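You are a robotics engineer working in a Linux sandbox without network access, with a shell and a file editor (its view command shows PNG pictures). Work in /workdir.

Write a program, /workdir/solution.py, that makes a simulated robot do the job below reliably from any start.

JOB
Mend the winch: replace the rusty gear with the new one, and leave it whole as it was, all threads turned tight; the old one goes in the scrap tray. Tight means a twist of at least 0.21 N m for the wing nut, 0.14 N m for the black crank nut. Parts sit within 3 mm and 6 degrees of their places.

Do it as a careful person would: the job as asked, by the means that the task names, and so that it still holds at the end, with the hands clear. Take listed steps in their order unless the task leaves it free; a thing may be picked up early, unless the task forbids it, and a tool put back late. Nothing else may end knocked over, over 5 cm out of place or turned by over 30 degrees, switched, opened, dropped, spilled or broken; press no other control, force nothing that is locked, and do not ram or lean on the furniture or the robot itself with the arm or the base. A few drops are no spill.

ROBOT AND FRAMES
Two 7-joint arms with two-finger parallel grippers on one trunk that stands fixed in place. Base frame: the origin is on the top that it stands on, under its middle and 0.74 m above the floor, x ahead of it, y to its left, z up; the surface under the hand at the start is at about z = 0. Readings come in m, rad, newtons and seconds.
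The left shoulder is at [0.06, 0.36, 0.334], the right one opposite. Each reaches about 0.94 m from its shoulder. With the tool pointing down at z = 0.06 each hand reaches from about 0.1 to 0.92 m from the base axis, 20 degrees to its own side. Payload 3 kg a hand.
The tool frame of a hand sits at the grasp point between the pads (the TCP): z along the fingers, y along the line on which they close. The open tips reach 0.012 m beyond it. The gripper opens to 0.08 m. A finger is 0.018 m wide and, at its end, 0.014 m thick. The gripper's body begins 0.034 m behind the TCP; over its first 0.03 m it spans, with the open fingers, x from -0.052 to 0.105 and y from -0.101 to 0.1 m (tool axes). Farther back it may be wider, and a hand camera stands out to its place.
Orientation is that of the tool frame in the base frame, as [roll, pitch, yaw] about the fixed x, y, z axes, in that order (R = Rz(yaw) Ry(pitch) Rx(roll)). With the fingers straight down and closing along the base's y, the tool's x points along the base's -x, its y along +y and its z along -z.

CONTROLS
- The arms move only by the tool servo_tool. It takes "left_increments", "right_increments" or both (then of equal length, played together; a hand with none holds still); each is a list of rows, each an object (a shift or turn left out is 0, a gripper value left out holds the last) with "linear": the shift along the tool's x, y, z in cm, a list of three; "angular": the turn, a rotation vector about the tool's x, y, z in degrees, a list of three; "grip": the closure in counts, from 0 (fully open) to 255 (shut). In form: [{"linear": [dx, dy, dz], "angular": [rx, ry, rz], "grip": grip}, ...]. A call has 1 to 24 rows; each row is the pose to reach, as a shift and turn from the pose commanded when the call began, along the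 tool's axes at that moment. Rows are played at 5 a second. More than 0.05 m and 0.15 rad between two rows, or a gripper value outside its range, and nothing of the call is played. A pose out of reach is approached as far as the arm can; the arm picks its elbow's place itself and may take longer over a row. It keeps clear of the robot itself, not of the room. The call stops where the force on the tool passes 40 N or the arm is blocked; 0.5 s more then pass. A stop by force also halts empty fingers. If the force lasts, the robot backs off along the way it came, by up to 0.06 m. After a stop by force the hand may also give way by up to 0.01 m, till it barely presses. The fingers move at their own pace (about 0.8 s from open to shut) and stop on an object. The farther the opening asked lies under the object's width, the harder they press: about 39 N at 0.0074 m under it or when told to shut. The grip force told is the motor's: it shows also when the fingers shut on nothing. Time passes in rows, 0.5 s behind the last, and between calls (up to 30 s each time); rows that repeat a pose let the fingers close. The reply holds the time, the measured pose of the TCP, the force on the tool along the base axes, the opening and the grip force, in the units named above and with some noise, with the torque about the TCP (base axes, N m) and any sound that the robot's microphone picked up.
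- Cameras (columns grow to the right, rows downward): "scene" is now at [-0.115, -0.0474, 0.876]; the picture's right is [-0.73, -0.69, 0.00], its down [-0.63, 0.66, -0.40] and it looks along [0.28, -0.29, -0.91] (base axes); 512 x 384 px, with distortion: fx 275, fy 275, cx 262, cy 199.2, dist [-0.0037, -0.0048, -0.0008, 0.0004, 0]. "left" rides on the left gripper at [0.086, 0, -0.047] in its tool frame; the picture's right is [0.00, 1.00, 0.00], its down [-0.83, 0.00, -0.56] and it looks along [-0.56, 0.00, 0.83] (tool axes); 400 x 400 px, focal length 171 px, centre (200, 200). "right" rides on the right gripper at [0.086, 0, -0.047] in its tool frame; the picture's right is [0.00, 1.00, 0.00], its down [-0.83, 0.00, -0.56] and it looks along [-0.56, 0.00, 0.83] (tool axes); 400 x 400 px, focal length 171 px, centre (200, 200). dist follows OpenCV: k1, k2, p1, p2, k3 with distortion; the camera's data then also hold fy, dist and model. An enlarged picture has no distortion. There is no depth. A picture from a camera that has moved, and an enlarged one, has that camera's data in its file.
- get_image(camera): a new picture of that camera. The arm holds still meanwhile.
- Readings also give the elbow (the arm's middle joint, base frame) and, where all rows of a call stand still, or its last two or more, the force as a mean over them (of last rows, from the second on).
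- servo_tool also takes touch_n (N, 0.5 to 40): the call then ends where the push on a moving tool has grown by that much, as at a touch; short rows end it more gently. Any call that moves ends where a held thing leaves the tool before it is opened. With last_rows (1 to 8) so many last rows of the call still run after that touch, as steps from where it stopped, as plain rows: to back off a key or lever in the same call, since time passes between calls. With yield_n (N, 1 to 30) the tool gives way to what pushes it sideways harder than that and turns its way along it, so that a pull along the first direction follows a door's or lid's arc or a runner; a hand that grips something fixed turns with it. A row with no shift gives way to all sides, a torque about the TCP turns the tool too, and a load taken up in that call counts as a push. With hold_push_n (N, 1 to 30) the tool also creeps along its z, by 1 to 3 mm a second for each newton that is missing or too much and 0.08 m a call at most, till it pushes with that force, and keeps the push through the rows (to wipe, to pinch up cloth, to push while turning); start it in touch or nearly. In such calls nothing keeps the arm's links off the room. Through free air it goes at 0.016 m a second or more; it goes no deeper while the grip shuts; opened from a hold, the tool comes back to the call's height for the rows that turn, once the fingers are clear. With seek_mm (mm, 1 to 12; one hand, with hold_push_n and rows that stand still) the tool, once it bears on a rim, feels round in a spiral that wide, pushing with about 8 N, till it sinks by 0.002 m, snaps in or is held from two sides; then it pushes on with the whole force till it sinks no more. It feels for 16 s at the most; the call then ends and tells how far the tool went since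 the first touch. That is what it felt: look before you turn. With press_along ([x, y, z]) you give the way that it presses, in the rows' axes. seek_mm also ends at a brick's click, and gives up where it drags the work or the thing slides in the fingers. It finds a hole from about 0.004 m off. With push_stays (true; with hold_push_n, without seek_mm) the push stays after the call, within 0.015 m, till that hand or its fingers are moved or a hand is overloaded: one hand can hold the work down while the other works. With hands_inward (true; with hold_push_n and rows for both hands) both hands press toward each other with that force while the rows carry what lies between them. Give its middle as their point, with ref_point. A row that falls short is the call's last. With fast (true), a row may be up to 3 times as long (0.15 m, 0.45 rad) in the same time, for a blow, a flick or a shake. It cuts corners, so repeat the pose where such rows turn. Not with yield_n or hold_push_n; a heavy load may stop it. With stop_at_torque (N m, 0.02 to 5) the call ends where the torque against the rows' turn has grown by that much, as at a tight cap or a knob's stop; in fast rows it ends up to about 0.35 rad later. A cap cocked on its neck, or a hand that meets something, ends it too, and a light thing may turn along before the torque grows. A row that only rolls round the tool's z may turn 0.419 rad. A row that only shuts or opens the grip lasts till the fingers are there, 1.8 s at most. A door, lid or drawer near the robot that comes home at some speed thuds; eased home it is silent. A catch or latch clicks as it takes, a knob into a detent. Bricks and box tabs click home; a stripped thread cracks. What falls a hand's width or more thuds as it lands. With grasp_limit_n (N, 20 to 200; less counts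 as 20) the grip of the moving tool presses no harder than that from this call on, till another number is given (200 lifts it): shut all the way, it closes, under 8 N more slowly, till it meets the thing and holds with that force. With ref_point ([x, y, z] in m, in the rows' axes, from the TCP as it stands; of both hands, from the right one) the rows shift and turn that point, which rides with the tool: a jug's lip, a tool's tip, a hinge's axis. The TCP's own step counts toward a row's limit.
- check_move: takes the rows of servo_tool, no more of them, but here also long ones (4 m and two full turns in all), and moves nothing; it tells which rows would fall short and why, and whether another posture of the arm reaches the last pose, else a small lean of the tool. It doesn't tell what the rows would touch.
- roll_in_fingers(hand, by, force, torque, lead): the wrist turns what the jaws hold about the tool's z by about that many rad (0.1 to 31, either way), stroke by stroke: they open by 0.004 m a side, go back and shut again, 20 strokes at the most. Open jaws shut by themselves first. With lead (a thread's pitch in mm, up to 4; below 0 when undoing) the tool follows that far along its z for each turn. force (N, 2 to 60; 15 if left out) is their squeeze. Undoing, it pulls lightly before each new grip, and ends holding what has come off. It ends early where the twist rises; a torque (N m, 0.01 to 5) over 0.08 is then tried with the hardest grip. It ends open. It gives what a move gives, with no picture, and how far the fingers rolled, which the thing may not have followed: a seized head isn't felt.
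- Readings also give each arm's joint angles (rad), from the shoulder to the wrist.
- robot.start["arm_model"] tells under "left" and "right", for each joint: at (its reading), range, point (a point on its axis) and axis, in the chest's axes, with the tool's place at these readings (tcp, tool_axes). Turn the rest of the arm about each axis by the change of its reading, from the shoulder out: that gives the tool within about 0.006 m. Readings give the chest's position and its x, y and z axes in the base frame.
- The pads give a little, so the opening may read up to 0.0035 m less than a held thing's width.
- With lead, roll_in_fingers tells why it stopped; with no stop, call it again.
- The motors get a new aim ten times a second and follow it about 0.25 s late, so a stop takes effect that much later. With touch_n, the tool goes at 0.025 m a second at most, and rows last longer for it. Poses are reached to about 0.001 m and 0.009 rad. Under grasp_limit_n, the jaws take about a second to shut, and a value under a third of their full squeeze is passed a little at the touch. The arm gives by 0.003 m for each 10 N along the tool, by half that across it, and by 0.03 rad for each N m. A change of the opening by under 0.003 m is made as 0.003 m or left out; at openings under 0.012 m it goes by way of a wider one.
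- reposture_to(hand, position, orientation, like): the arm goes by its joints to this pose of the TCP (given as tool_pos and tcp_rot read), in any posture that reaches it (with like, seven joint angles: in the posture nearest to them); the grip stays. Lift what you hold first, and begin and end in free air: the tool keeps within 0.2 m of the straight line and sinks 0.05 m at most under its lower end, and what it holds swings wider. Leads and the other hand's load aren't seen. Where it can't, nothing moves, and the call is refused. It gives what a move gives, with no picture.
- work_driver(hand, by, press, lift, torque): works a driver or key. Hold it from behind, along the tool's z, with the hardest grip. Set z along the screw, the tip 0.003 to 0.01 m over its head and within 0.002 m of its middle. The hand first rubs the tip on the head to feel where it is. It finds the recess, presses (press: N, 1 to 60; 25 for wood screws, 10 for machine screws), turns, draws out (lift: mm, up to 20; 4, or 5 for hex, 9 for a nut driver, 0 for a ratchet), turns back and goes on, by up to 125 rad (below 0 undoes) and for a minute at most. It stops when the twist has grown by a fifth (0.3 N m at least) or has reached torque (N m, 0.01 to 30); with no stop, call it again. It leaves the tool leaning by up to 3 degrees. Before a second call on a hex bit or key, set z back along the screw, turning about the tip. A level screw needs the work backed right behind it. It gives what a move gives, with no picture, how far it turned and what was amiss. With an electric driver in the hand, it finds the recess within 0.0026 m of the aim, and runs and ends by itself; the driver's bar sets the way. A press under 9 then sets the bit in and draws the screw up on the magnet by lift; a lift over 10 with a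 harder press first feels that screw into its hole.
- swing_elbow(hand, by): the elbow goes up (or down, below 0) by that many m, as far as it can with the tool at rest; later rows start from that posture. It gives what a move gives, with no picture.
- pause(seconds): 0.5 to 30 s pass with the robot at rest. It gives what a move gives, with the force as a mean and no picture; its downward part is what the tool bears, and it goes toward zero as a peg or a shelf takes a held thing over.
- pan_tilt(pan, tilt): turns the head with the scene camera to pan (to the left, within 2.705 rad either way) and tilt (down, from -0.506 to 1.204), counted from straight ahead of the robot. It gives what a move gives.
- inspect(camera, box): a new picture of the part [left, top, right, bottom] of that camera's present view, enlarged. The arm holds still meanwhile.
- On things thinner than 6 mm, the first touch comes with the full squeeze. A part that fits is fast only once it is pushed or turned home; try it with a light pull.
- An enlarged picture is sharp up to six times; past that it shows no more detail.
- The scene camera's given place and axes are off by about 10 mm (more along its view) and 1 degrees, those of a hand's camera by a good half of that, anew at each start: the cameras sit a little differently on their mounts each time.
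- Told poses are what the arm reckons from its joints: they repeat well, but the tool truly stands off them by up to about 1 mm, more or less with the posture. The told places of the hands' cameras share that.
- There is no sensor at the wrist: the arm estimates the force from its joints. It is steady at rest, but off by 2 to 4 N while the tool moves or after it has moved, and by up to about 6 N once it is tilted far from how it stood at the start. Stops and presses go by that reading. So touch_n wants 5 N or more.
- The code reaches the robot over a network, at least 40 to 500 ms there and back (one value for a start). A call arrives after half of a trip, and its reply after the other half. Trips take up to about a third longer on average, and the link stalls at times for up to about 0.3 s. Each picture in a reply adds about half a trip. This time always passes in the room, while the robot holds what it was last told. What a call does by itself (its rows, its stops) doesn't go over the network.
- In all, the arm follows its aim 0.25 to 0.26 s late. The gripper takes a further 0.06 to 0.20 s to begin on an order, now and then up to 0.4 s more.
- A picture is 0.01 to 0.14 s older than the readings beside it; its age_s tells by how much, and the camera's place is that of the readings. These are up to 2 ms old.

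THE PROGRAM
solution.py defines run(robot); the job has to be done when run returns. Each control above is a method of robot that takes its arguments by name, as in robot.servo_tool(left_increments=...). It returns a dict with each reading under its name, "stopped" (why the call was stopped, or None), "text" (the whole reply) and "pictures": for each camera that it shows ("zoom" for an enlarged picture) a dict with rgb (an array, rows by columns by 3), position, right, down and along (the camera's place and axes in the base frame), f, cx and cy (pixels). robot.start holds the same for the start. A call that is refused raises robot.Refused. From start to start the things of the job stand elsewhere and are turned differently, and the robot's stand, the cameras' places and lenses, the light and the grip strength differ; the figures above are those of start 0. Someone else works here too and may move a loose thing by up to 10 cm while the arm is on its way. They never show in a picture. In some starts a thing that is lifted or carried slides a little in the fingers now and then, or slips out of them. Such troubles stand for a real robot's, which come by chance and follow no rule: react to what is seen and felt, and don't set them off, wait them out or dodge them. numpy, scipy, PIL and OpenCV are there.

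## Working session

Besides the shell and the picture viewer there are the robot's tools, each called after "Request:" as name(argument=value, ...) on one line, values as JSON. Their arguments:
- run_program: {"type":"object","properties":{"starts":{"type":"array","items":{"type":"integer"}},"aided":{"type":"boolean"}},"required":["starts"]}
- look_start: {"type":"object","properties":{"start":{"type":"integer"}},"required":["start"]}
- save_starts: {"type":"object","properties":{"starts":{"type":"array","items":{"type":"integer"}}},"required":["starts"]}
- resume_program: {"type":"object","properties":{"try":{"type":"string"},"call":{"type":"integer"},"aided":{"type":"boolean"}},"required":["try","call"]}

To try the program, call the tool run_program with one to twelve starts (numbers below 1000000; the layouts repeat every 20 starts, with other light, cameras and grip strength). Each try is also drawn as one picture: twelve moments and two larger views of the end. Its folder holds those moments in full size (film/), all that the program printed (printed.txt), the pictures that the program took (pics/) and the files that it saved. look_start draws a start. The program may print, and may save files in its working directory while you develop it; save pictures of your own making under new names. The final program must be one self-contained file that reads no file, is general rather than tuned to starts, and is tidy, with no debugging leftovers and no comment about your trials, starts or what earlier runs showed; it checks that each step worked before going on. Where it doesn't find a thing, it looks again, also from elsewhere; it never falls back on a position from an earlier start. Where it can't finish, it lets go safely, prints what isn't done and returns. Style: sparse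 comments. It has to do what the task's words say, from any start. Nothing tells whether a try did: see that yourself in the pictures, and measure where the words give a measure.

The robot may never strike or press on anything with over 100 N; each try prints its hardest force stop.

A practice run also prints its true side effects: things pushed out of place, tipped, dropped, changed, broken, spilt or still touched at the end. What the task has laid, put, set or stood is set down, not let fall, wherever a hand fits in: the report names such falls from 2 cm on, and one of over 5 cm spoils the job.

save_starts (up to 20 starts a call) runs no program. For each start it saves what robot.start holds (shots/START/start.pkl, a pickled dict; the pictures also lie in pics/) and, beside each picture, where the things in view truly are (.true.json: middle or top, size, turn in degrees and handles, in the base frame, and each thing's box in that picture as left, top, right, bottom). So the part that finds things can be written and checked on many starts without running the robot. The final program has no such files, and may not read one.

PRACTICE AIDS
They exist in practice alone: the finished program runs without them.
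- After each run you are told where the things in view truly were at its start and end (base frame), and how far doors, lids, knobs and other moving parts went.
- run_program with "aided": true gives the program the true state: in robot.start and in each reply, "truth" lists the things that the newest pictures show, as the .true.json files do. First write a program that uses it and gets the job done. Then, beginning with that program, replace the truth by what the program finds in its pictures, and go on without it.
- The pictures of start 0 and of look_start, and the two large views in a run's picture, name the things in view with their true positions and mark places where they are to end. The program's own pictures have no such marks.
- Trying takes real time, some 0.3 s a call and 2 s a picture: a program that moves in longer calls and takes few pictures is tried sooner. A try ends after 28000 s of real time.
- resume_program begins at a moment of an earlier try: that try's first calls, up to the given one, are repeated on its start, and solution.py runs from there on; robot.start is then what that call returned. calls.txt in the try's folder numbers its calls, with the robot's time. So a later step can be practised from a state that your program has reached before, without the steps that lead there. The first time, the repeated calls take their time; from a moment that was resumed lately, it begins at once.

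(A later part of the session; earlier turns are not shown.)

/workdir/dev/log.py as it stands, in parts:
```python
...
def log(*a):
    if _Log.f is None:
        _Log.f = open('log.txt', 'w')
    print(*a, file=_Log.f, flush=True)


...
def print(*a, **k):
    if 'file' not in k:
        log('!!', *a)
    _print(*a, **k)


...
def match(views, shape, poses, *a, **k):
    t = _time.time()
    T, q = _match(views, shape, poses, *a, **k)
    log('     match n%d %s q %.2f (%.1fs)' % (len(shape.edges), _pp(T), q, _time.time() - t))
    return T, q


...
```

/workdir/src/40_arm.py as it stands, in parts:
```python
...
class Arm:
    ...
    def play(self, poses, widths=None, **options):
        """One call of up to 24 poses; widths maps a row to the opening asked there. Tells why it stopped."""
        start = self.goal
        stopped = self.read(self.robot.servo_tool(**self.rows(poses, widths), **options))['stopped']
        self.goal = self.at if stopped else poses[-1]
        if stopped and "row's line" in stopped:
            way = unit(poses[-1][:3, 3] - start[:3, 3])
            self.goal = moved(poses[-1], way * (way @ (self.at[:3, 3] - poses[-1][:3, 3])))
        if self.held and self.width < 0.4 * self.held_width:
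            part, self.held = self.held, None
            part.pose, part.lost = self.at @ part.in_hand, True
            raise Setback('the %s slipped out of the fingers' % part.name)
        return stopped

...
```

```bash
cd /workdir && awk '/== step 13/,/== step 14/' runs/045_start216/log.txt | grep -E "^  #|twist [-0-9]|T wing" | sed -E 's/servo_tool //; s/ yaw / y/; s/lean /l/; s/ q7 .*ey .[0-9.]*//; s/\[0.341.*&//' | tail -34 | cut -c1-135;  awk '/== step 15/,/== step 16/' runs/045_start216/log.txt | grep -E "^  #|twist [-0-9]|T black" | sed -E 's/servo_tool //; s/ yaw / y/; s/lean /l/; s/ q7 .*ey .[0-9.]*//' | tail -19 | cut -c1-135
```

```text
  #505 left_=15 t971 [270.2 7.9 82.8] y-14.4 l0.2 f[ 0. -4.  3.] tq -0.07 w 13.3 q3 0.44
  #506 left_=11 stop_=0.45 t974 [270.1 7.4 82.7] y154.0 l0.1 f[-0. -4.  2.] tq -0.07 w 13.6 q3 1.01
  #507 left_=4 t976 [270.2 7.3 82.7] y142.3 l0.1 f[-0. -3.  3.] tq 0.08 w 13.9 q3 1.04
  #509 left_=1 t978 [270.2 7.4 82.7] y142.4 l0.1 f[ 0. -2.  3.] tq 0.01 w 21.1 q3 1.04
     twist 0.04 at 5
  #511 left_=1 t984 [270.2 7.3 82.7] y142.4 l0.1 f[ 0. -2.  3.] tq 0.04 w 14.3 q3 1.04
  #512 swing_elbow hand=left by=0.2 t986 [269.9 7.3 82.1] y142.4 l0.1 f[ 2. -0.  3.] tq 0.06 w 14.3 q3 0.79
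        T wing nut  [0.27, 0.007, 0.068] y-8.0 t0 z0.058
  #513 left_=15 t989 [269.8 7.2 81.6] y-8.9 l0.0 f[ 1. -1.  3.] tq 0.00 w 13.9 q3 0.29
  #514 left_=12 t992 [269.9 7.2 81.6] y-47.8 l0.1 f[ 2. -4.  5.] tq 0.09 w 12.4 q3 0.40
  #516 left_=1 t995 [269.9 7.2 81.6] y-48.3 l0.1 f[ 2. -3.  5.] tq -0.08 w 20.5 q3 0.40
     twist 0.16 at -5
  #518 left_=1 t997 [269.9 7.2 81.6] y-48.3 l0.1 f[ 2. -3.  5.] tq -0.09 w 13.3 q3 0.40
  #519 left_=3 t998 [269.7 7.1 81.9] y-55.0 l0.1 f[ 2. -1.  3.] tq 0.00 w 14.6 q3 0.42
  #521 left_=1 t1001 [269.8 7.1 81.9] y-55.2 l0.1 f[ 2. -1.  3.] tq 0.01 w 20.5 q3 0.42
     twist 0.00 at -12
  #523 left_=1 t1003 [269.8 7.1 81.9] y-55.2 l0.1 f[ 2. -1.  3.] tq 0.00 w 13.6 q3 0.42
  #524 left_=4 t1005 [269.2 7.4 81.8] y-66.1 l0.2 f[-2. -2.  4.] tq 0.39 w 13.6 q3 0.45
  #526 left_=1 t1007 [269.3 7.4 81.8] y-66.6 l0.2 f[ 0. -1.  3.] tq 0.05 w 20.5 q3 0.45
     twist 0.32 at -24
  #528 left_=1 t1009 [269.2 7.4 81.8] y-65.9 l0.2 f[ 0. -2.  3.] tq 0.42 w 13.3 q3 0.45 STOP row 1 (left hand): the held thing left the
        T wing nut  [0.27, 0.007, 0.068] y-36.0 t0 z0.058
  #529 left_=2 t1010 [269.3 7.4 81.8] y-68.7 l0.2 f[-1. -2.  3.] tq 0.45 w 13.3 q3 0.46
  #531 left_=1 t1012 [269.6 7.2 81.9] y-69.4 l0.2 f[ 1. -1.  4.] tq 0.07 w 21.1 q3 0.46
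     twist 0.30 at -27
  #533 left_=1 t1019 [269.6 7.2 81.9] y-69.4 l0.2 f[ 0. -2.  4.] tq 0.09 w 14.3 q3 0.46
  #534 left_=1 t1020 [270.0 6.8 81.8] y-71.5 l0.1 f[ 0. -2.  3.] tq 0.81 w 8.7 q3 0.46
  #536 left_=1 t1023 [270.0 6.8 81.7] y-72.7 l0.2 f[ 2. -2.  3.] tq 0.11 w 20.5 q3 0.46
     twist -0.01 at -30
  #538 left_=1 t1025 [270.0 6.8 81.8] y-72.7 l0.2 f[ 2. -2.  3.] tq 0.11 w 13.3 q3 0.46
  #539 left_=4 t1027 [269.1 7.6 82.1] y-83.7 l0.3 f[-5. -3.  4.] tq 0.82 w 12.1 q3 0.51
  #541 left_=1 t1029 [269.1 7.7 82.1] y-83.6 l0.3 f[-0. -2.  4.] tq 0.03 w 20.8 q3 0.50
     twist 0.77 at -42
  #543 left_=1 t1031 [269.7 8.0 112.0] y-84.6 l0.4 f[ 2. -1.  2.] tq 0.05 w 20.8 q3 0.60
  #621 left_=10 stop_=0.45 t1177 [291.0 49.2 116.6] y171.6 l0.3 f[-2.  1.  5.] tq 0.12 w 28.2 q3 0.46
  #622 left_=15 t1181 [291.7 49.0 116.9] y-8.1 l0.5 f[ 1. -2.  3.] tq 0.00 w 28.2 q3 0.47
  #623 left_=9 stop_=0.45 t1184 [290.7 49.0 116.3] y-171.1 l0.1 f[-3.  1.  5.] tq 0.08 w 28.2 q3 0.46
  #624 left_=3 t1185 [290.7 49.1 116.3] y179.4 l0.3 f[-3. -1.  2.] tq 0.25 w 28.2 q3 0.46
  #626 left_=1 t1188 [290.7 49.1 116.3] y179.4 l0.2 f[ 2. -2.  1.] tq 0.06 w 47.1 q3 0.46
     twist 0.16 at 7
  #628 left_=1 t1190 [290.8 49.1 116.3] y179.4 l0.2 f[ 2. -2.  1.] tq 0.06 w 28.2 q3 0.46
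  #629 left_=2 t1191 [291.5 49.2 116.4] y174.0 l0.5 f[-2. -0.  6.] tq 0.20 w 28.2 q3 0.46
  #631 left_=1 t1194 [291.4 49.2 116.4] y173.9 l0.3 f[ 2. -1.  2.] tq 0.06 w 47.1 q3 0.46
     twist 0.00 at 2
  #633 left_=15 t1200 [292.7 49.0 114.7] y-6.0 l0.3 f[-0. -0.  4.] tq 0.00 w 28.2 q3 0.44
  #634 left_=3 t1201 [292.8 48.7 114.6] y-15.2 l0.3 f[ 0. -2.  4.] tq 0.25 w 28.2 q3 0.44
  #636 left_=1 t1203 [292.8 48.7 114.6] y-15.9 l0.3 f[ 1. -1.  4.] tq 0.05 w 46.2 q3 0.44
     twist 0.10 at -7
  #638 left_=1 t1206 [292.8 48.7 114.6] y-15.9 l0.3 f[ 1. -1.  4.] tq 0.07 w 28.2 q3 0.44
  #639 left_=2 t1207 [291.7 48.9 114.6] y-21.6 l0.2 f[ 2. -2.  3.] tq 0.74 w 28.5 q3 0.44
  #641 left_=1 t1209 [291.5 49.0 115.9] y-22.7 l0.2 f[ 2. -0.  3.] tq 0.17 w 46.5 q3 0.44
     twist 0.51 at -14
  #643 left_=1 t1211 [290.7 48.3 145.4] y-22.7 l0.2 f[3. 0. 2.] tq -0.06 w 46.5 q3 0.45
```

```bash
cd /workdir && head -3 runs/045_start216/calls.txt; grep -E "^(42[5-9]|53[0-6]) " runs/045_start216/calls.txt; grep -E "^  #(428|533|534|528) " runs/045_start216/log.txt | cut -c120-500; python3 - <<'E'
import re,glob,collections
# durations of one-row calls by (previous width, new width)
rows=[]
for f in glob.glob('/workdir/runs/04[05]*/log.txt'):
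    last=None
    for l in open(f):
        m=re.match(r'  #(\d+) servo_tool (\w+)=(\d+) .*?t(\d+) .* w (\S+) ',l)
        if m:
            c=(int(m[1]),int(m[3]),int(m[4]),float(m[5]))
            if last and c[1]==1 and c[0]-last[0]<=2 and abs(c[3]-last[3])>1.5 and c[2]-last[2]>4: rows.append((f.split('/')[3],c[0],last[3],c[3],c[2]-last[2]))
            last=c
print(len(rows)); print(rows[:30])
E
```

```text
1 1.1 s servo_tool
2 2.1 s servo_tool
3 3.1 s servo_tool
425 815.2 s pause
426 816.2 s servo_tool
427 817.3 s pause
428 823.0 s servo_tool
429 824.8 s swing_elbow
530 1011.2 s pause
531 1012.2 s servo_tool
532 1013.4 s pause
533 1019.0 s servo_tool
534 1020.5 s servo_tool
535 1021.6 s pause
536 1022.6 s servo_tool
0.45 ey 0.43
18 ey 0.26 STOP row 1 (left hand): the held thing left the tool; the commanded pose is now the measured one
18 ey 0.26
19 ey 0.26
4
[('040_start202', 566, 31.3, 14.8, 6), ('045_start216', 428, 21.1, 14.3, 7), ('045_start216', 511, 21.1, 14.3, 6), ('045_start216', 533, 21.1, 14.3, 7)]
```

```bash
cd /workdir; ls; wc -l src/*.py; cat src/70_hands.py
```

```text
__pycache__
dev
pics
runs
shots
solution.py
src
start0
  170 src/10_geometry.py
   79 src/20_shapes.py
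  231 src/30_vision.py
  100 src/35_colour.py
  253 src/40_arm.py
  179 src/50_things.py
  163 src/60_eyes.py
  261 src/70_hands.py
  377 src/80_job.py
 1813 total


OVER = 0.135  # empty fingers pass over the loose parts, wherever they are


class Hands(Eyes):
    """Moves the hands and carries things."""

    def __init__(self, robot):
        super().__init__(robot)
        self.shunned = []  # places where setting something down went wrong

    def route(self, arm, start, end, field, points):
        """A way that stays low but clears everything; it ends over end if that isn't clear."""
        poses = arm.line(start, end)
        z = poses[:, 2, 3]
        needed = np.maximum(z + self.bench.overlap(field, poses, points) + 0.018 + 0.02 * arm.bumps, min(z[0], z[-1]))
        needed[[0, -1]] = np.maximum(needed[[0, -1]], z[[0, -1]])
        steps = np.linalg.norm(np.diff(poses[:, :2, 3], axis=0), axis=1) + 0.1 * abs(np.diff(arm.wrist(poses))) + 0.002
        along = np.r_[0, np.cumsum(steps)]
        poses[:, 2, 3] = (needed - abs(along[:, None] - along)).max(1)
        return poses

    def load(self, part, in_hand, width):
        """Points of the hand and of what it holds, in the tool's axes."""
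        return np.concatenate([BODY, fingertips(width)] + ([apply(in_hand, part.outline())] if part else []))

    def way(self, arm, target, width=None):
        """Raises the hand as the way to the target needs it, and gives that way."""
        if not arm.held:
            arm.rise(min(OVER, target[2, 3]))
        points = self.load(arm.held, arm.held and arm.held.in_hand, max(width or 0, arm.width))
        poses = self.route(arm, arm.goal, target, self.heights(), points)
        arm.rise(poses[0, 2, 3])
        return poses

    def untwist(self, arm):
        """Unwinds the shoulder: with the elbow swung out, the hand passes the place where the upper arm stands upright."""
        arm.run_through(self.way(arm, arm.station(0.47, 0.95)), 0.01)
        if arm.twisted():
            arm.swing(-0.03)
            arm.move(arm.station(0.63, 0.95), 0.01)

    def go(self, arm, target, width=None, within=0.003):
        for _ in range(3):
            if arm.twisted():
                self.untwist(arm)
            arm.straighten()
            watched = arm.inward(target) < min(0.6, arm.inward(arm.goal) - 0.2)
            *stretches, last = np.array_split(self.way(arm, target, width), 4 if watched else 1)
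            for stretch in stretches:
                arm.run_through(stretch, 0.03)
                arm.straighten()
                if arm.twisted():
                    break
            else:
                return arm.run_through(last, within, width=width)
        raise Setback('the %s arm keeps winding up' % arm.side)

    def make_way(self, *arms):
        """Sends the other arms to their places of rest."""
        for arm in self.arms:
            if arm not in arms and not arm.resting():
                self.go(arm, arm.home, within=0.01)
                arm.straighten()

    def travel(self, arm, target, width=None, within=0.003):
        self.make_way(arm)
        self.go(arm, target, width, within)
        arm.straighten()

    def look_about(self, arm, stations):
        """Wide pictures from high up; a station is a distance and a bearing from the shoulder, and the hand's yaw."""
        views = []
        for radius, inward, yaw in stations:
            self.travel(arm, hand(arm.station(radius, inward)[:3, 3], arm.sign * yaw), within=0.01)
            views.append(arm.look())
        return views

    def survey(self):
        """Looks along the bench with both hands, maps it, and finds the winch, the new gear and the tray."""
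        for arm in self.arms:
            arm.rise(HIGH)
            arm.straighten()
        views = []
        for arm in sorted(self.arms, key=lambda arm: -arm.inward(arm.at)):
            own = self.look_about(arm, [(0.36, 0.8, PI / 2), (0.34, -0.15, -1.0)])
            sight_fingers(own + [View(self.robot.start['pictures'][arm.side], arm.mount, self.robot.start[arm.side + '_width'])])
            self.bench.learn(*own)
            outward = max(angle for angle in (0.15, 0.5, 0.8)
                          if angle < 0.2 or self.bench.is_bare(arm.station(0.35, -angle)[:3, 3] - 0.13 * arm.sign * Y))
            arm.home = arm.station(0.35, -outward)
            views += own + self.look_about(arm, [(0.35, -outward, 1.3)])
            self.bench.learn(views[-1])
        further = list(itertools.product([(0.33, 0.1, 1.5), (0.4, 1.0, 0.5), (0.4, 0.4, -0.5)], self.arms))
        for thing in (self.winch, self.new, self.tray):
            while not self.spot(views, thing):
                if not further:
                    raise Stuck('the %s is nowhere to be seen' % thing.name)
                station, arm = further.pop()
                views += self.look_about(arm, [station])
            self.bench.bare |= self.bench.footprint(thing.corners(), 0.02)
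        self.origin = self.winch.pose
        for arm in self.arms:
            fit([view for view in views if view.mount is arm.mount], self.winch.shape, self.origin, ON_BENCH, mount=arm.mount)

    def find(self, thing):
        """Looks for a thing that has slipped or was moved, from several sides and ever farther round."""
        last, cells = thing.pose[:3, 3], self.bench.cells
        arm = min(self.arms, key=lambda arm: arm.crowding(last) + 0.1 * arm.resting())
        over = cells.reshape(-1, 3)[(self.bench.distance(last) + 10 * arm.crowding(cells)).argmin()]
        guesses, checked = [], [(0, None)]
        for wrist, height, reach in ((0, 0.2, 0.12), (1.7, 0.2, 0.12), (-1.7, 0.2, 0.15), (0.8, 0.3, 0.35), (-0.8, 0.3, 0.35), (1.7, 0.2, 0.35)):
            with contextlib.suppress(Setback):
                self.travel(arm, arm.over(over + height * Z, wrist), within=0.01)
            if thing in [self.old, self.new] + self.stack and self.on_seat(arm, thing):
                return
            checked += [self.second_look(arm, thing, *guess) for guess in guesses]
            quality, T = max(checked, key=lambda entry: entry[0])
            if quality > SEEN + 0.05 + 0.1 * (reach < 0.2):
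                return self.found_at(thing, T)
            guesses = self.guesses(arm, thing, reach)
        raise Stuck('the %s is lost' % thing.name)

    def choose(self, part, places, costs, arms, anyhow=False, seats=False):
        """The easiest arm, hold and place to carry a part to, or None. Seats on the winch are known to have room."""
        holder = [arm for arm in self.arms if arm.held is part]
        source = holder[0].goal @ part.in_hand if holder else self.where(part)
        fields, options = [self.heights(part, margin=margin) for margin in (0.015, 0.005, 0)], []
        for hold in [inverse(part.in_hand)] if holder else part.holds(anyhow):
            opening = part.span(hold) + GAP
            start, ends = source @ hold, places @ hold
            cramped, blocked = (not holder and part not in self.winch.fitted and max(
                0, self.bench.overlap(wide, start[None], BODY)[0], self.bench.overlap(near, start[None], fingertips(opening))[0])
                for wide, near in zip(fields, fields[1:]))
            if blocked > 0.003:
                continue
            crowded = self.bench.overlap(fields[0], ends, self.load(part, inverse(hold), opening)).clip(0) * (not seats)
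            for arm in holder or arms:
                strain = (arm.strain(ends) + (0 if holder else arm.strain(start))) * (4 if part.fallen() and not anyhow else 1)
                total = costs + 3 * (strain + cramped) + 10 * (blocked + crowded) + 0.2 * lean(start @ FLIP) + 2 * opening
                total += 0.02 * (abs(arm.wrist(start)) + abs(arm.wrist(ends))) + 0.05 * arm.resting()
                best = [k for k in total.argsort() if crowded[k] < 0.001][:2]
                options += [(total[k], strain[k], arm, hold, places[k]) for k in best]
        for _, strain, arm, hold, place in sorted(options, key=lambda option: option[0])[:25]:
            onward = self.route(arm, source @ hold, place @ hold, fields[0], self.load(part, inverse(hold), part.span(hold)))
            if self.feasible(arm, strain, [*onward[::5], place @ hold, moved(place @ hold, 0.04 * Z)], source @ hold):
                return arm, hold, place
        return None

    def feasible(self, arm, strain, onward, start):
        """Tells whether the arm gets to start and along the onward way; near the edge of its reach the robot is asked."""
        if 0.005 < strain < 0.2:
            self.make_way(arm)
            return arm.reaches([*self.route(arm, arm.goal, start, self.heights(), self.load(None, None, 0.05))[::5], start, *onward])
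        return strain < 0.2

    def spots(self, part, arms, carriers, anyhow):
        """Places on the bench within easy reach of these arms, and what it costs to use each."""
        cells = self.bench.cells[::4, ::4]

        def distance(T):
            return np.linalg.norm(cells - T[:3, 3] * [1, 1, 0], axis=-1)

        crowding = sum(arm.crowding(cells) for arm in arms)
        apart = [(self.tray.pose, 0.21, 2), (self.winch.pose, 0.17, 2)] + [(other.pose, 0.11, 1) for other in self.loose(part)]
        apart += [(arm.home, 0.25, 8) for arm in self.arms if {*arms, *carriers} - {arm}] + [(T, 0.08, 8) for T in self.shunned]
        cost = sum(weight * (gap - distance(T)).clip(0) for T, gap, weight in apart)
        cost += 0.4 * distance(self.where(part)) + 10 * crowding + 2 * (0.13 - self.bench.elbow_room()[::4, ::4]).clip(0)
        free = (self.heights(part, margin=0.04)[::4, ::4] < 0) & (crowding < 0.01)
        best = cost[free].argsort()[:250]
        options = [(level(p, k * PI / 6) @ stance, value + lean(stance))
                   for stance in part.stances(anyhow) for p, value in zip(cells[free][best], cost[free][best]) for k in range(12)]
        if not options:
            raise Stuck('there is no room on the bench for the %s' % part.name)
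        places, costs = (np.array(column) for column in zip(*options))
        if anyhow and part.holds():  # there it has to be open to a proper hold
            field, points = self.heights(part), self.load(None, None, 0.05)
            costs += np.min([3 * arm.strain(places @ hold) + 10 * self.bench.overlap(field, places @ hold, points).clip(0)
                             for hold in part.holds() for arm in arms], 0)
        return places, costs

    def nearest_hold(self, part, hold, wanted):
        """The same hold on a part that was seen anew, turned by the part's symmetry toward the wanted pose."""
        off = turn_vector((inverse(self.where(part)) @ wanted @ inverse(hold))[:3, :3])[2]
        return level(0 * Z, off - (wrap(off, part.period) if part.period else 0)) @ hold

    def grasp(self, arm, part, hold):
        """Takes a part in the fingers after a look at it; gives the hold that it used."""
        wanted, width = self.where(part) @ hold, part.span(hold)
        self.travel(arm, moved(wanted, max(0.03, OVER - wanted[2, 3]) * Z), width + GAP)
        while True:
            self.sight(arm, part)
            hold = self.nearest_hold(part, hold, wanted)
            target = self.where(part) @ hold
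            gap = max((arm.goal - target)[2, 3], 0.025)
            arm.move(moved(target, gap * Z))
            if gap < 0.06:
                break
            arm.move(moved(target, 0.025 * Z))
        if arm.lower(target, 8) > 0.002:
            raise Setback('the fingers came down on something beside the %s' % part.name)
        arm.jaws(0)
        if not arm.grips(width):
            raise Setback('the fingers missed the %s' % part.name)
        off = inverse(arm.at) @ target
        part.in_hand = pose(off[:3, 3] * [1, 0, 1], turn(turn_vector(off[:3, :3]) * Y)) @ inverse(hold)
        return hold

    def lift(self, arm, part):
        """Draws a grasped part straight up until it is clear; one that sticks is put back."""
        start, seat = arm.goal, self.winch.fitted.get(part)
        if seat is not None:
            self.winch.give_up(part)
        arm.held = part
        depth = self.bench.overlap(self.heights(margin=0.01), arm.goal[None], apply(part.in_hand, part.outline()))[0]
        if not arm.pull(max(depth, 0) + 0.018, 12):
            arm.lower(start)
            self.release(arm)
            if seat is None:
                part.lost = True
            else:
                self.winch.take(part, seat)
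            raise Setback('the %s is stuck' % part.name)

    def set_down(self, arm, place):
        part = arm.held
        self.shunned.append(place)
        self.travel(arm, moved(place, 0.028 * Z) @ inverse(part.in_hand))
        self.trace_held(arm)
        target = place @ inverse(part.in_hand)
        arm.move(moved(target, max((arm.goal @ part.in_hand - place)[2, 3], 0.01) * Z))
        if (arm.goal - target)[2, 3] > 0.03:
            arm.move(moved(target, 0.02 * Z))
        if arm.lower(moved(target, -0.008 * Z)) > 0.016:
            raise Setback('the %s met something before it stood' % part.name)
        self.shunned.pop()
        self.release(arm)
        if lean(place) < 0.6:  # it settles on its foot
            part.pose = level(np.r_[part.pose[:2, 3], place[2, 3] * (lean(place) < 0.1)], heading(part.pose))
        self.sight(arm, part)

    def release(self, arm):
        arm.let_go(GAP)
        arm.rise(arm.goal[2, 3] + 0.03)

    def take_up(self, part, plan):
        """Lifts a part as planned, unless it is in the hand; gives the place, as the hold now needs it."""
        arm, hold, place = plan
        if arm.held is not part:
            place = place @ hold @ inverse(self.grasp(arm, part, hold))
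            self.lift(arm, part)
        return place

    def park(self, part, arms, users):
        """Carries a part with one of the arms to a free place that the users reach."""
        for anyhow in (False, part not in self.winch.fitted):
            plan = self.choose(part, *self.spots(part, users, arms, anyhow), arms, anyhow)
            if plan:
                return self.set_down(plan[0], self.take_up(part, plan))
        raise Stuck('there is no way to put the %s aside' % part.name)
```

```bash
cd /workdir; cat src/40_arm.py
```

```text
FLIP = pose(R=np.diag([-1.0, 1.0, -1.0]))
HIGH = 0.33  # the fingers pass over everything on the bench
WRIST = 2.0  # how far the wrist is turned from its middle, rad
TILTS = 0, 0.33, -0.33, 0.6, -0.55
# Points on the hand's underside in the tool's axes: its bar, the pieces before and behind that, the camera and the wrist.
BODY = np.array([[x, y, z] for xs, half, z in ((np.linspace(-0.022, 0.022, 5), 0.1, -0.031), ((-0.033, 0.033), 0.1, -0.075),
                                               ((-0.053, -0.038), 0.04, -0.042), ((0.05,), 0.025, -0.065), ((0.07, 0.088, 0.106), 0.025, -0.048))
                 for x in xs for y in np.linspace(-half, half, round(half / 0.00625) + 1)]
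                + [*0.065 * circle(12) - 0.13 * Z, *0.075 * circle(12) - 0.2 * Z, *0.075 * circle(12) - 0.28 * Z])


class Setback(Exception):
    """A step went wrong in a way that a new look and try may mend."""


class Stuck(Exception):
    """The job can't go on."""


def hand(p, yaw):
    return level(p, yaw) @ FLIP


def hand_yaw(T):
    return np.arctan2(-T[..., 1, 0] - T[..., 0, 1], T[..., 1, 1] - T[..., 0, 0])


def fingertips(width):
    return np.array([[x, side * (width / 2 + y), z] for x in (-0.009, 0.009) for side in (-1, 1)
                     for y, z in ((0, 0.012), (0.014, 0.012), (0.025, -0.018))])


class Arm:
    def __init__(self, robot, side):
        self.robot, self.side = robot, side
        self.sign = 1 if side == 'right' else -1
        self.shoulder = np.array(robot.start['arm_model'][side]['point'][0]) * [1, 1, 0]
        self.read(robot.start)
        self.goal = self.at
        picture = robot.start['pictures'][side]
        self.mount = Mount(inverse(self.at) @ camera_pose(picture))
        self.lens = picture['f'], picture['cx']
        self.home = self.station(0.34, -0.15)
        self.held, self.held_width = None, 0.0  # the part in the fingers
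        self.bumps = 0

    def read(self, reply):
        def get(name):
            return np.array(reply['%s_%s' % (self.side, name)], float)

        self.at = pose(get('tool_pos'), Rotation.from_euler('xyz', get('tcp_rot')).as_matrix())
        self.force, self.twist = get('ft_force'), get('wrist_torque')[2]
        self.width, self.joints = float(get('width')), get('joint angles')
        return reply

    def radius(self, p):
        return np.linalg.norm((p - self.shoulder)[..., :2], axis=-1)

    def bearing(self, p):
        return np.arctan2(p[..., 1] - self.shoulder[1], p[..., 0] - self.shoulder[0])

    def inward(self, T):
        return self.sign * self.bearing(T[:3, 3])

    def around(self, radius, bearing, z):
        return self.shoulder + [radius * math.cos(bearing), radius * math.sin(bearing), z]

    def middle(self, p):
        """The yaw at which the wrist is in the middle of its range."""
        return self.bearing(p) + self.sign * PI / 4

    def wrist(self, T):
        return wrap(hand_yaw(T) - self.middle(T[..., :3, 3]))

    def over(self, p, wrist=0.0):
        return hand(p, self.middle(p) + wrist)

    def station(self, radius, inward):
        return self.over(self.around(radius, self.sign * inward, HIGH))

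    def crowding(self, p):
        """How far (m) places lie outside the zone in which this hand works with ease."""
        other = np.linalg.norm((p - self.shoulder * [1, -1, 0])[..., :2], axis=-1)
        gaps = 0.31 - self.radius(p), self.radius(p) - 0.74, 0.265 - other, 0.2 - np.linalg.norm(p[..., :2], axis=-1)
        return np.maximum(gaps, 0).sum(0)

    def strain(self, T):
        """How hard poses are for the arm. A leaning hand bends the wrist, and rolls it if it leans aside."""
        p, way = T[..., :3, 3], T[..., :3, 2]
        out = unit((p - self.shoulder) * [1, 1, 0])
        bend = 1.85 * (self.radius(p) - 0.33) + 3 * (p[..., 2] - 0.03) - 1.6 * (way * out).sum(-1)
        aside = np.cross(out, way)[..., 2]
        wrist = abs(self.wrist(T) + 0.7 * np.arctan2(aside, np.maximum(bend, 0.2)))
        return self.crowding(p - 0.2 * way) + 0.2 * np.maximum(wrist - WRIST, 0) + 0.15 * np.maximum(0.6 * abs(aside) - bend - 0.2, 0)

    def rows(self, poses, widths=None):
        rows, last = [], np.zeros(3)
        for k, T in enumerate(poses):
            step = inverse(self.goal) @ T
            vector = turn_vector(step[:3, :3])
            if norm(last) > 2 and vector @ last < 0:
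                vector = vector - 2 * PI * unit(vector)
            last = vector
            rows.append({'linear': (step[:3, 3] * 100).tolist(), 'angular': np.degrees(vector).tolist()})
            if widths and widths.get(k) is not None:
                rows[-1]['grip'] = int(round(np.clip(255 * (1 - widths[k] / 0.08), 0, 255)))
        return {self.side + '_increments': rows}

    def reaches(self, poses):
        return 'fall short' not in self.robot.check_move(**self.rows(poses))['text']

    def play(self, poses, widths=None, **options):
        """One call of up to 24 poses; widths maps a row to the opening asked there. Tells why it stopped."""
        start = self.goal
        stopped = self.read(self.robot.servo_tool(**self.rows(poses, widths), **options))['stopped']
        self.goal = self.at if stopped else poses[-1]
        if stopped and "row's line" in stopped:
            way = unit(poses[-1][:3, 3] - start[:3, 3])
            self.goal = moved(poses[-1], way * (way @ (self.at[:3, 3] - poses[-1][:3, 3])))
        if self.held and self.width < 0.4 * self.held_width:
            part, self.held = self.held, None
            part.pose, part.lost = self.at @ part.in_hand, True
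            raise Setback('the %s slipped out of the fingers' % part.name)
        return stopped

    def line(self, start, end, count=40):
        """Poses on a straight way that keeps off the shoulder and never winds the wrist past its stops."""
        a, b = start[:3, 3], end[:3, 3]
        wrists = [self.wrist(T) for T in (start, end)]
        leans = [turn_vector(hand(0 * Z, hand_yaw(T))[:3, :3].T @ T[:3, :3]) for T in (start, end)]
        length, poses = norm((b - a)[:2]), []
        for t in np.linspace(0, 1, count + 1):
            p = a + t * (b - a)
            nearest = min(self.radius(a) + t * length / 2, self.radius(b) + (1 - t) * length / 2, 0.32)
            p = self.around(max(self.radius(p), nearest), self.bearing(p), p[2])
            poses.append(self.over(p, wrists[0] + t * (wrists[1] - wrists[0])) @ pose(R=turn(leans[0] + t * (leans[1] - leans[0]))))
        return np.array(poses)

    def follow(self, poses, step=0.03, swing=0.13, width=None, **options):
        """Plays a way, cut into rows of that length; tells why it stopped."""
        poses = [self.goal] + list(poses)
        moves = [(b[:3, 3] - a[:3, 3], turn_vector(b[:3, :3] @ a[:3, :3].T)) for a, b in zip(poses, poses[1:])]
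        cost = np.cumsum([0] + [max(norm(shift) / step, norm(vector) / swing, 1e-6) for shift, vector in moves])
        count, rows = math.ceil(cost[-1]), []
        for place in np.interp(np.arange(1, count + 1) / count * cost[-1], cost, range(len(cost))):
            k = min(int(place), len(moves) - 1)
            shift, vector = ((place - k) * part for part in moves[k])
            rows.append(pose(poses[k][:3, 3] + shift, turn(vector) @ poses[k][:3, :3]))
        for k in range(0, count, 24):
            stopped = self.play(rows[k:k + 24], {0: width}, **options)
            if stopped:
                return stopped
        return None

    def miss(self, target):
        off = inverse(target) @ self.at
        return max(norm(off[:3, 3]), 0.08 * norm(turn_vector(off[:3, :3])))

    def resting(self):
        return self.miss(self.home) < 0.02

    def run_through(self, poses, within=0.003, **options):
        """A way through free air that has to arrive; else the hand goes back."""
        start = self.goal
        if self.follow(poses, **options):
            self.bumps += 1
            raise (Setback if self.bumps < 5 else Stuck)('the %s arm met something on its way' % self.side)
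        for _ in range(2):
            if within < self.miss(poses[-1]) < 0.03:
                self.goal = self.at
                self.follow(poses[-1:])
        if self.miss(poses[-1]) > max(within, 0.003):
            self.goal = self.at
            self.follow([start, *poses[:np.argmin([self.miss(T) for T in poses])]][::-1])
            self.goal = self.at
            raise Setback('the %s arm fell short' % self.side)

    def move(self, target, within=0.003, **options):
        self.run_through(self.line(self.goal, target), within, **options)

    def rise(self, z):
        if self.goal[2, 3] < z - 0.01:
            self.straighten()
        if self.goal[2, 3] < z - 0.001:
            self.run_through([moved(self.goal, (z - self.goal[2, 3]) * Z)], 0.01)

    def retreat(self, z):
        """Goes up as far toward that height as the arm can, and sets the hand upright there."""
        self.straighten()
        p = np.r_[self.goal[:2, 3], z]
        self.follow([pose(p, self.goal[:3, :3])])
        self.goal = self.at
        self.move(self.over(p, self.wrist(self.at)), 0.01)

    def lower(self, target, force=6):
        """Goes slowly down until the push grows by force; tells how far over the target it ended."""
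        self.goal = moved(self.goal, (self.at - self.goal)[2, 3] * Z)
        if not self.follow([moved(target, max((self.goal - target)[2, 3] - 0.003, 0) * Z), target], 0.0035, touch_n=force):
            self.goal = moved(target, (self.at - target)[:3, 3] * [1, 1, 0])  # a slow descent shows the aim's drift
        return (self.at - target)[2, 3]

    def pull(self, height, force):
        """Goes slowly up; tells whether nothing held the hand back."""
        target = moved(self.goal, height * Z)
        return not self.follow([target], 0.005, touch_n=force) and self.force[2] > -force

    def jaws(self, width):
        self.play([self.goal], {0: width})

    def grips(self, width):
        """Tells whether the shut fingers have something of up to that width between them."""
        self.held_width = self.width
        return 0.001 < self.width < width + 0.0035

    def let_go(self, gap):
        part, self.held = self.held, None
        if part:
            part.pose = self.at @ part.in_hand
        self.jaws(self.width + gap)

    def rest(self):
        self.read(self.robot.pause(seconds=0.5))

    def swing(self, by):
        self.read(self.robot.swing_elbow(hand=self.side, by=by))

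    def straighten(self):
        """Brings an elbow that has drifted sideways back up; a shoulder at its stop is eased off it first."""
        if abs(math.sin(self.joints[1]) * math.sin(self.joints[2])) > 0.18 and not self.twisted():
            if abs(self.joints[0]) > 2.8:
                self.follow([moved(self.goal, 0.004 * unit((self.goal[:3, 3] - self.shoulder) * [1, 1, 0]))])
            self.swing(0.2)

    def twisted(self):
        """Tells whether the shoulder has wound half round, which swings the elbow wide on the way outward."""
        return abs(self.joints[2]) > 1.7

    def look(self, points=None, margin=0.01):
        """A picture from the hand, enlarged round the points."""
        self.rest()
        if points is None:
            return View(self.robot.get_image(camera=self.side)['pictures'][self.side], self.mount, self.width, self.at[:3, 3])
        f, half = self.lens
        c = apply(inverse(self.at @ self.mount.true()), points)
        depth = np.maximum(c[:, 2:], 0.03)
        uv, pad = f * c[:, :2] / depth + half, f * margin / depth
        low, high = (uv - pad).min(0).clip(0, 2 * half), (uv + pad).max(0).clip(0, 2 * half)
        size = int(np.clip((high - low).max(), half / 3, 2 * half))
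        corner = ((low + high - size) / 2).clip(0, 2 * half - size).astype(int)
        reply = self.robot.inspect(camera=self.side, box=corner.tolist() + (corner + size).tolist())
        return View(reply['pictures']['zoom'], self.mount, self.width, self.at[:3, 3])
```

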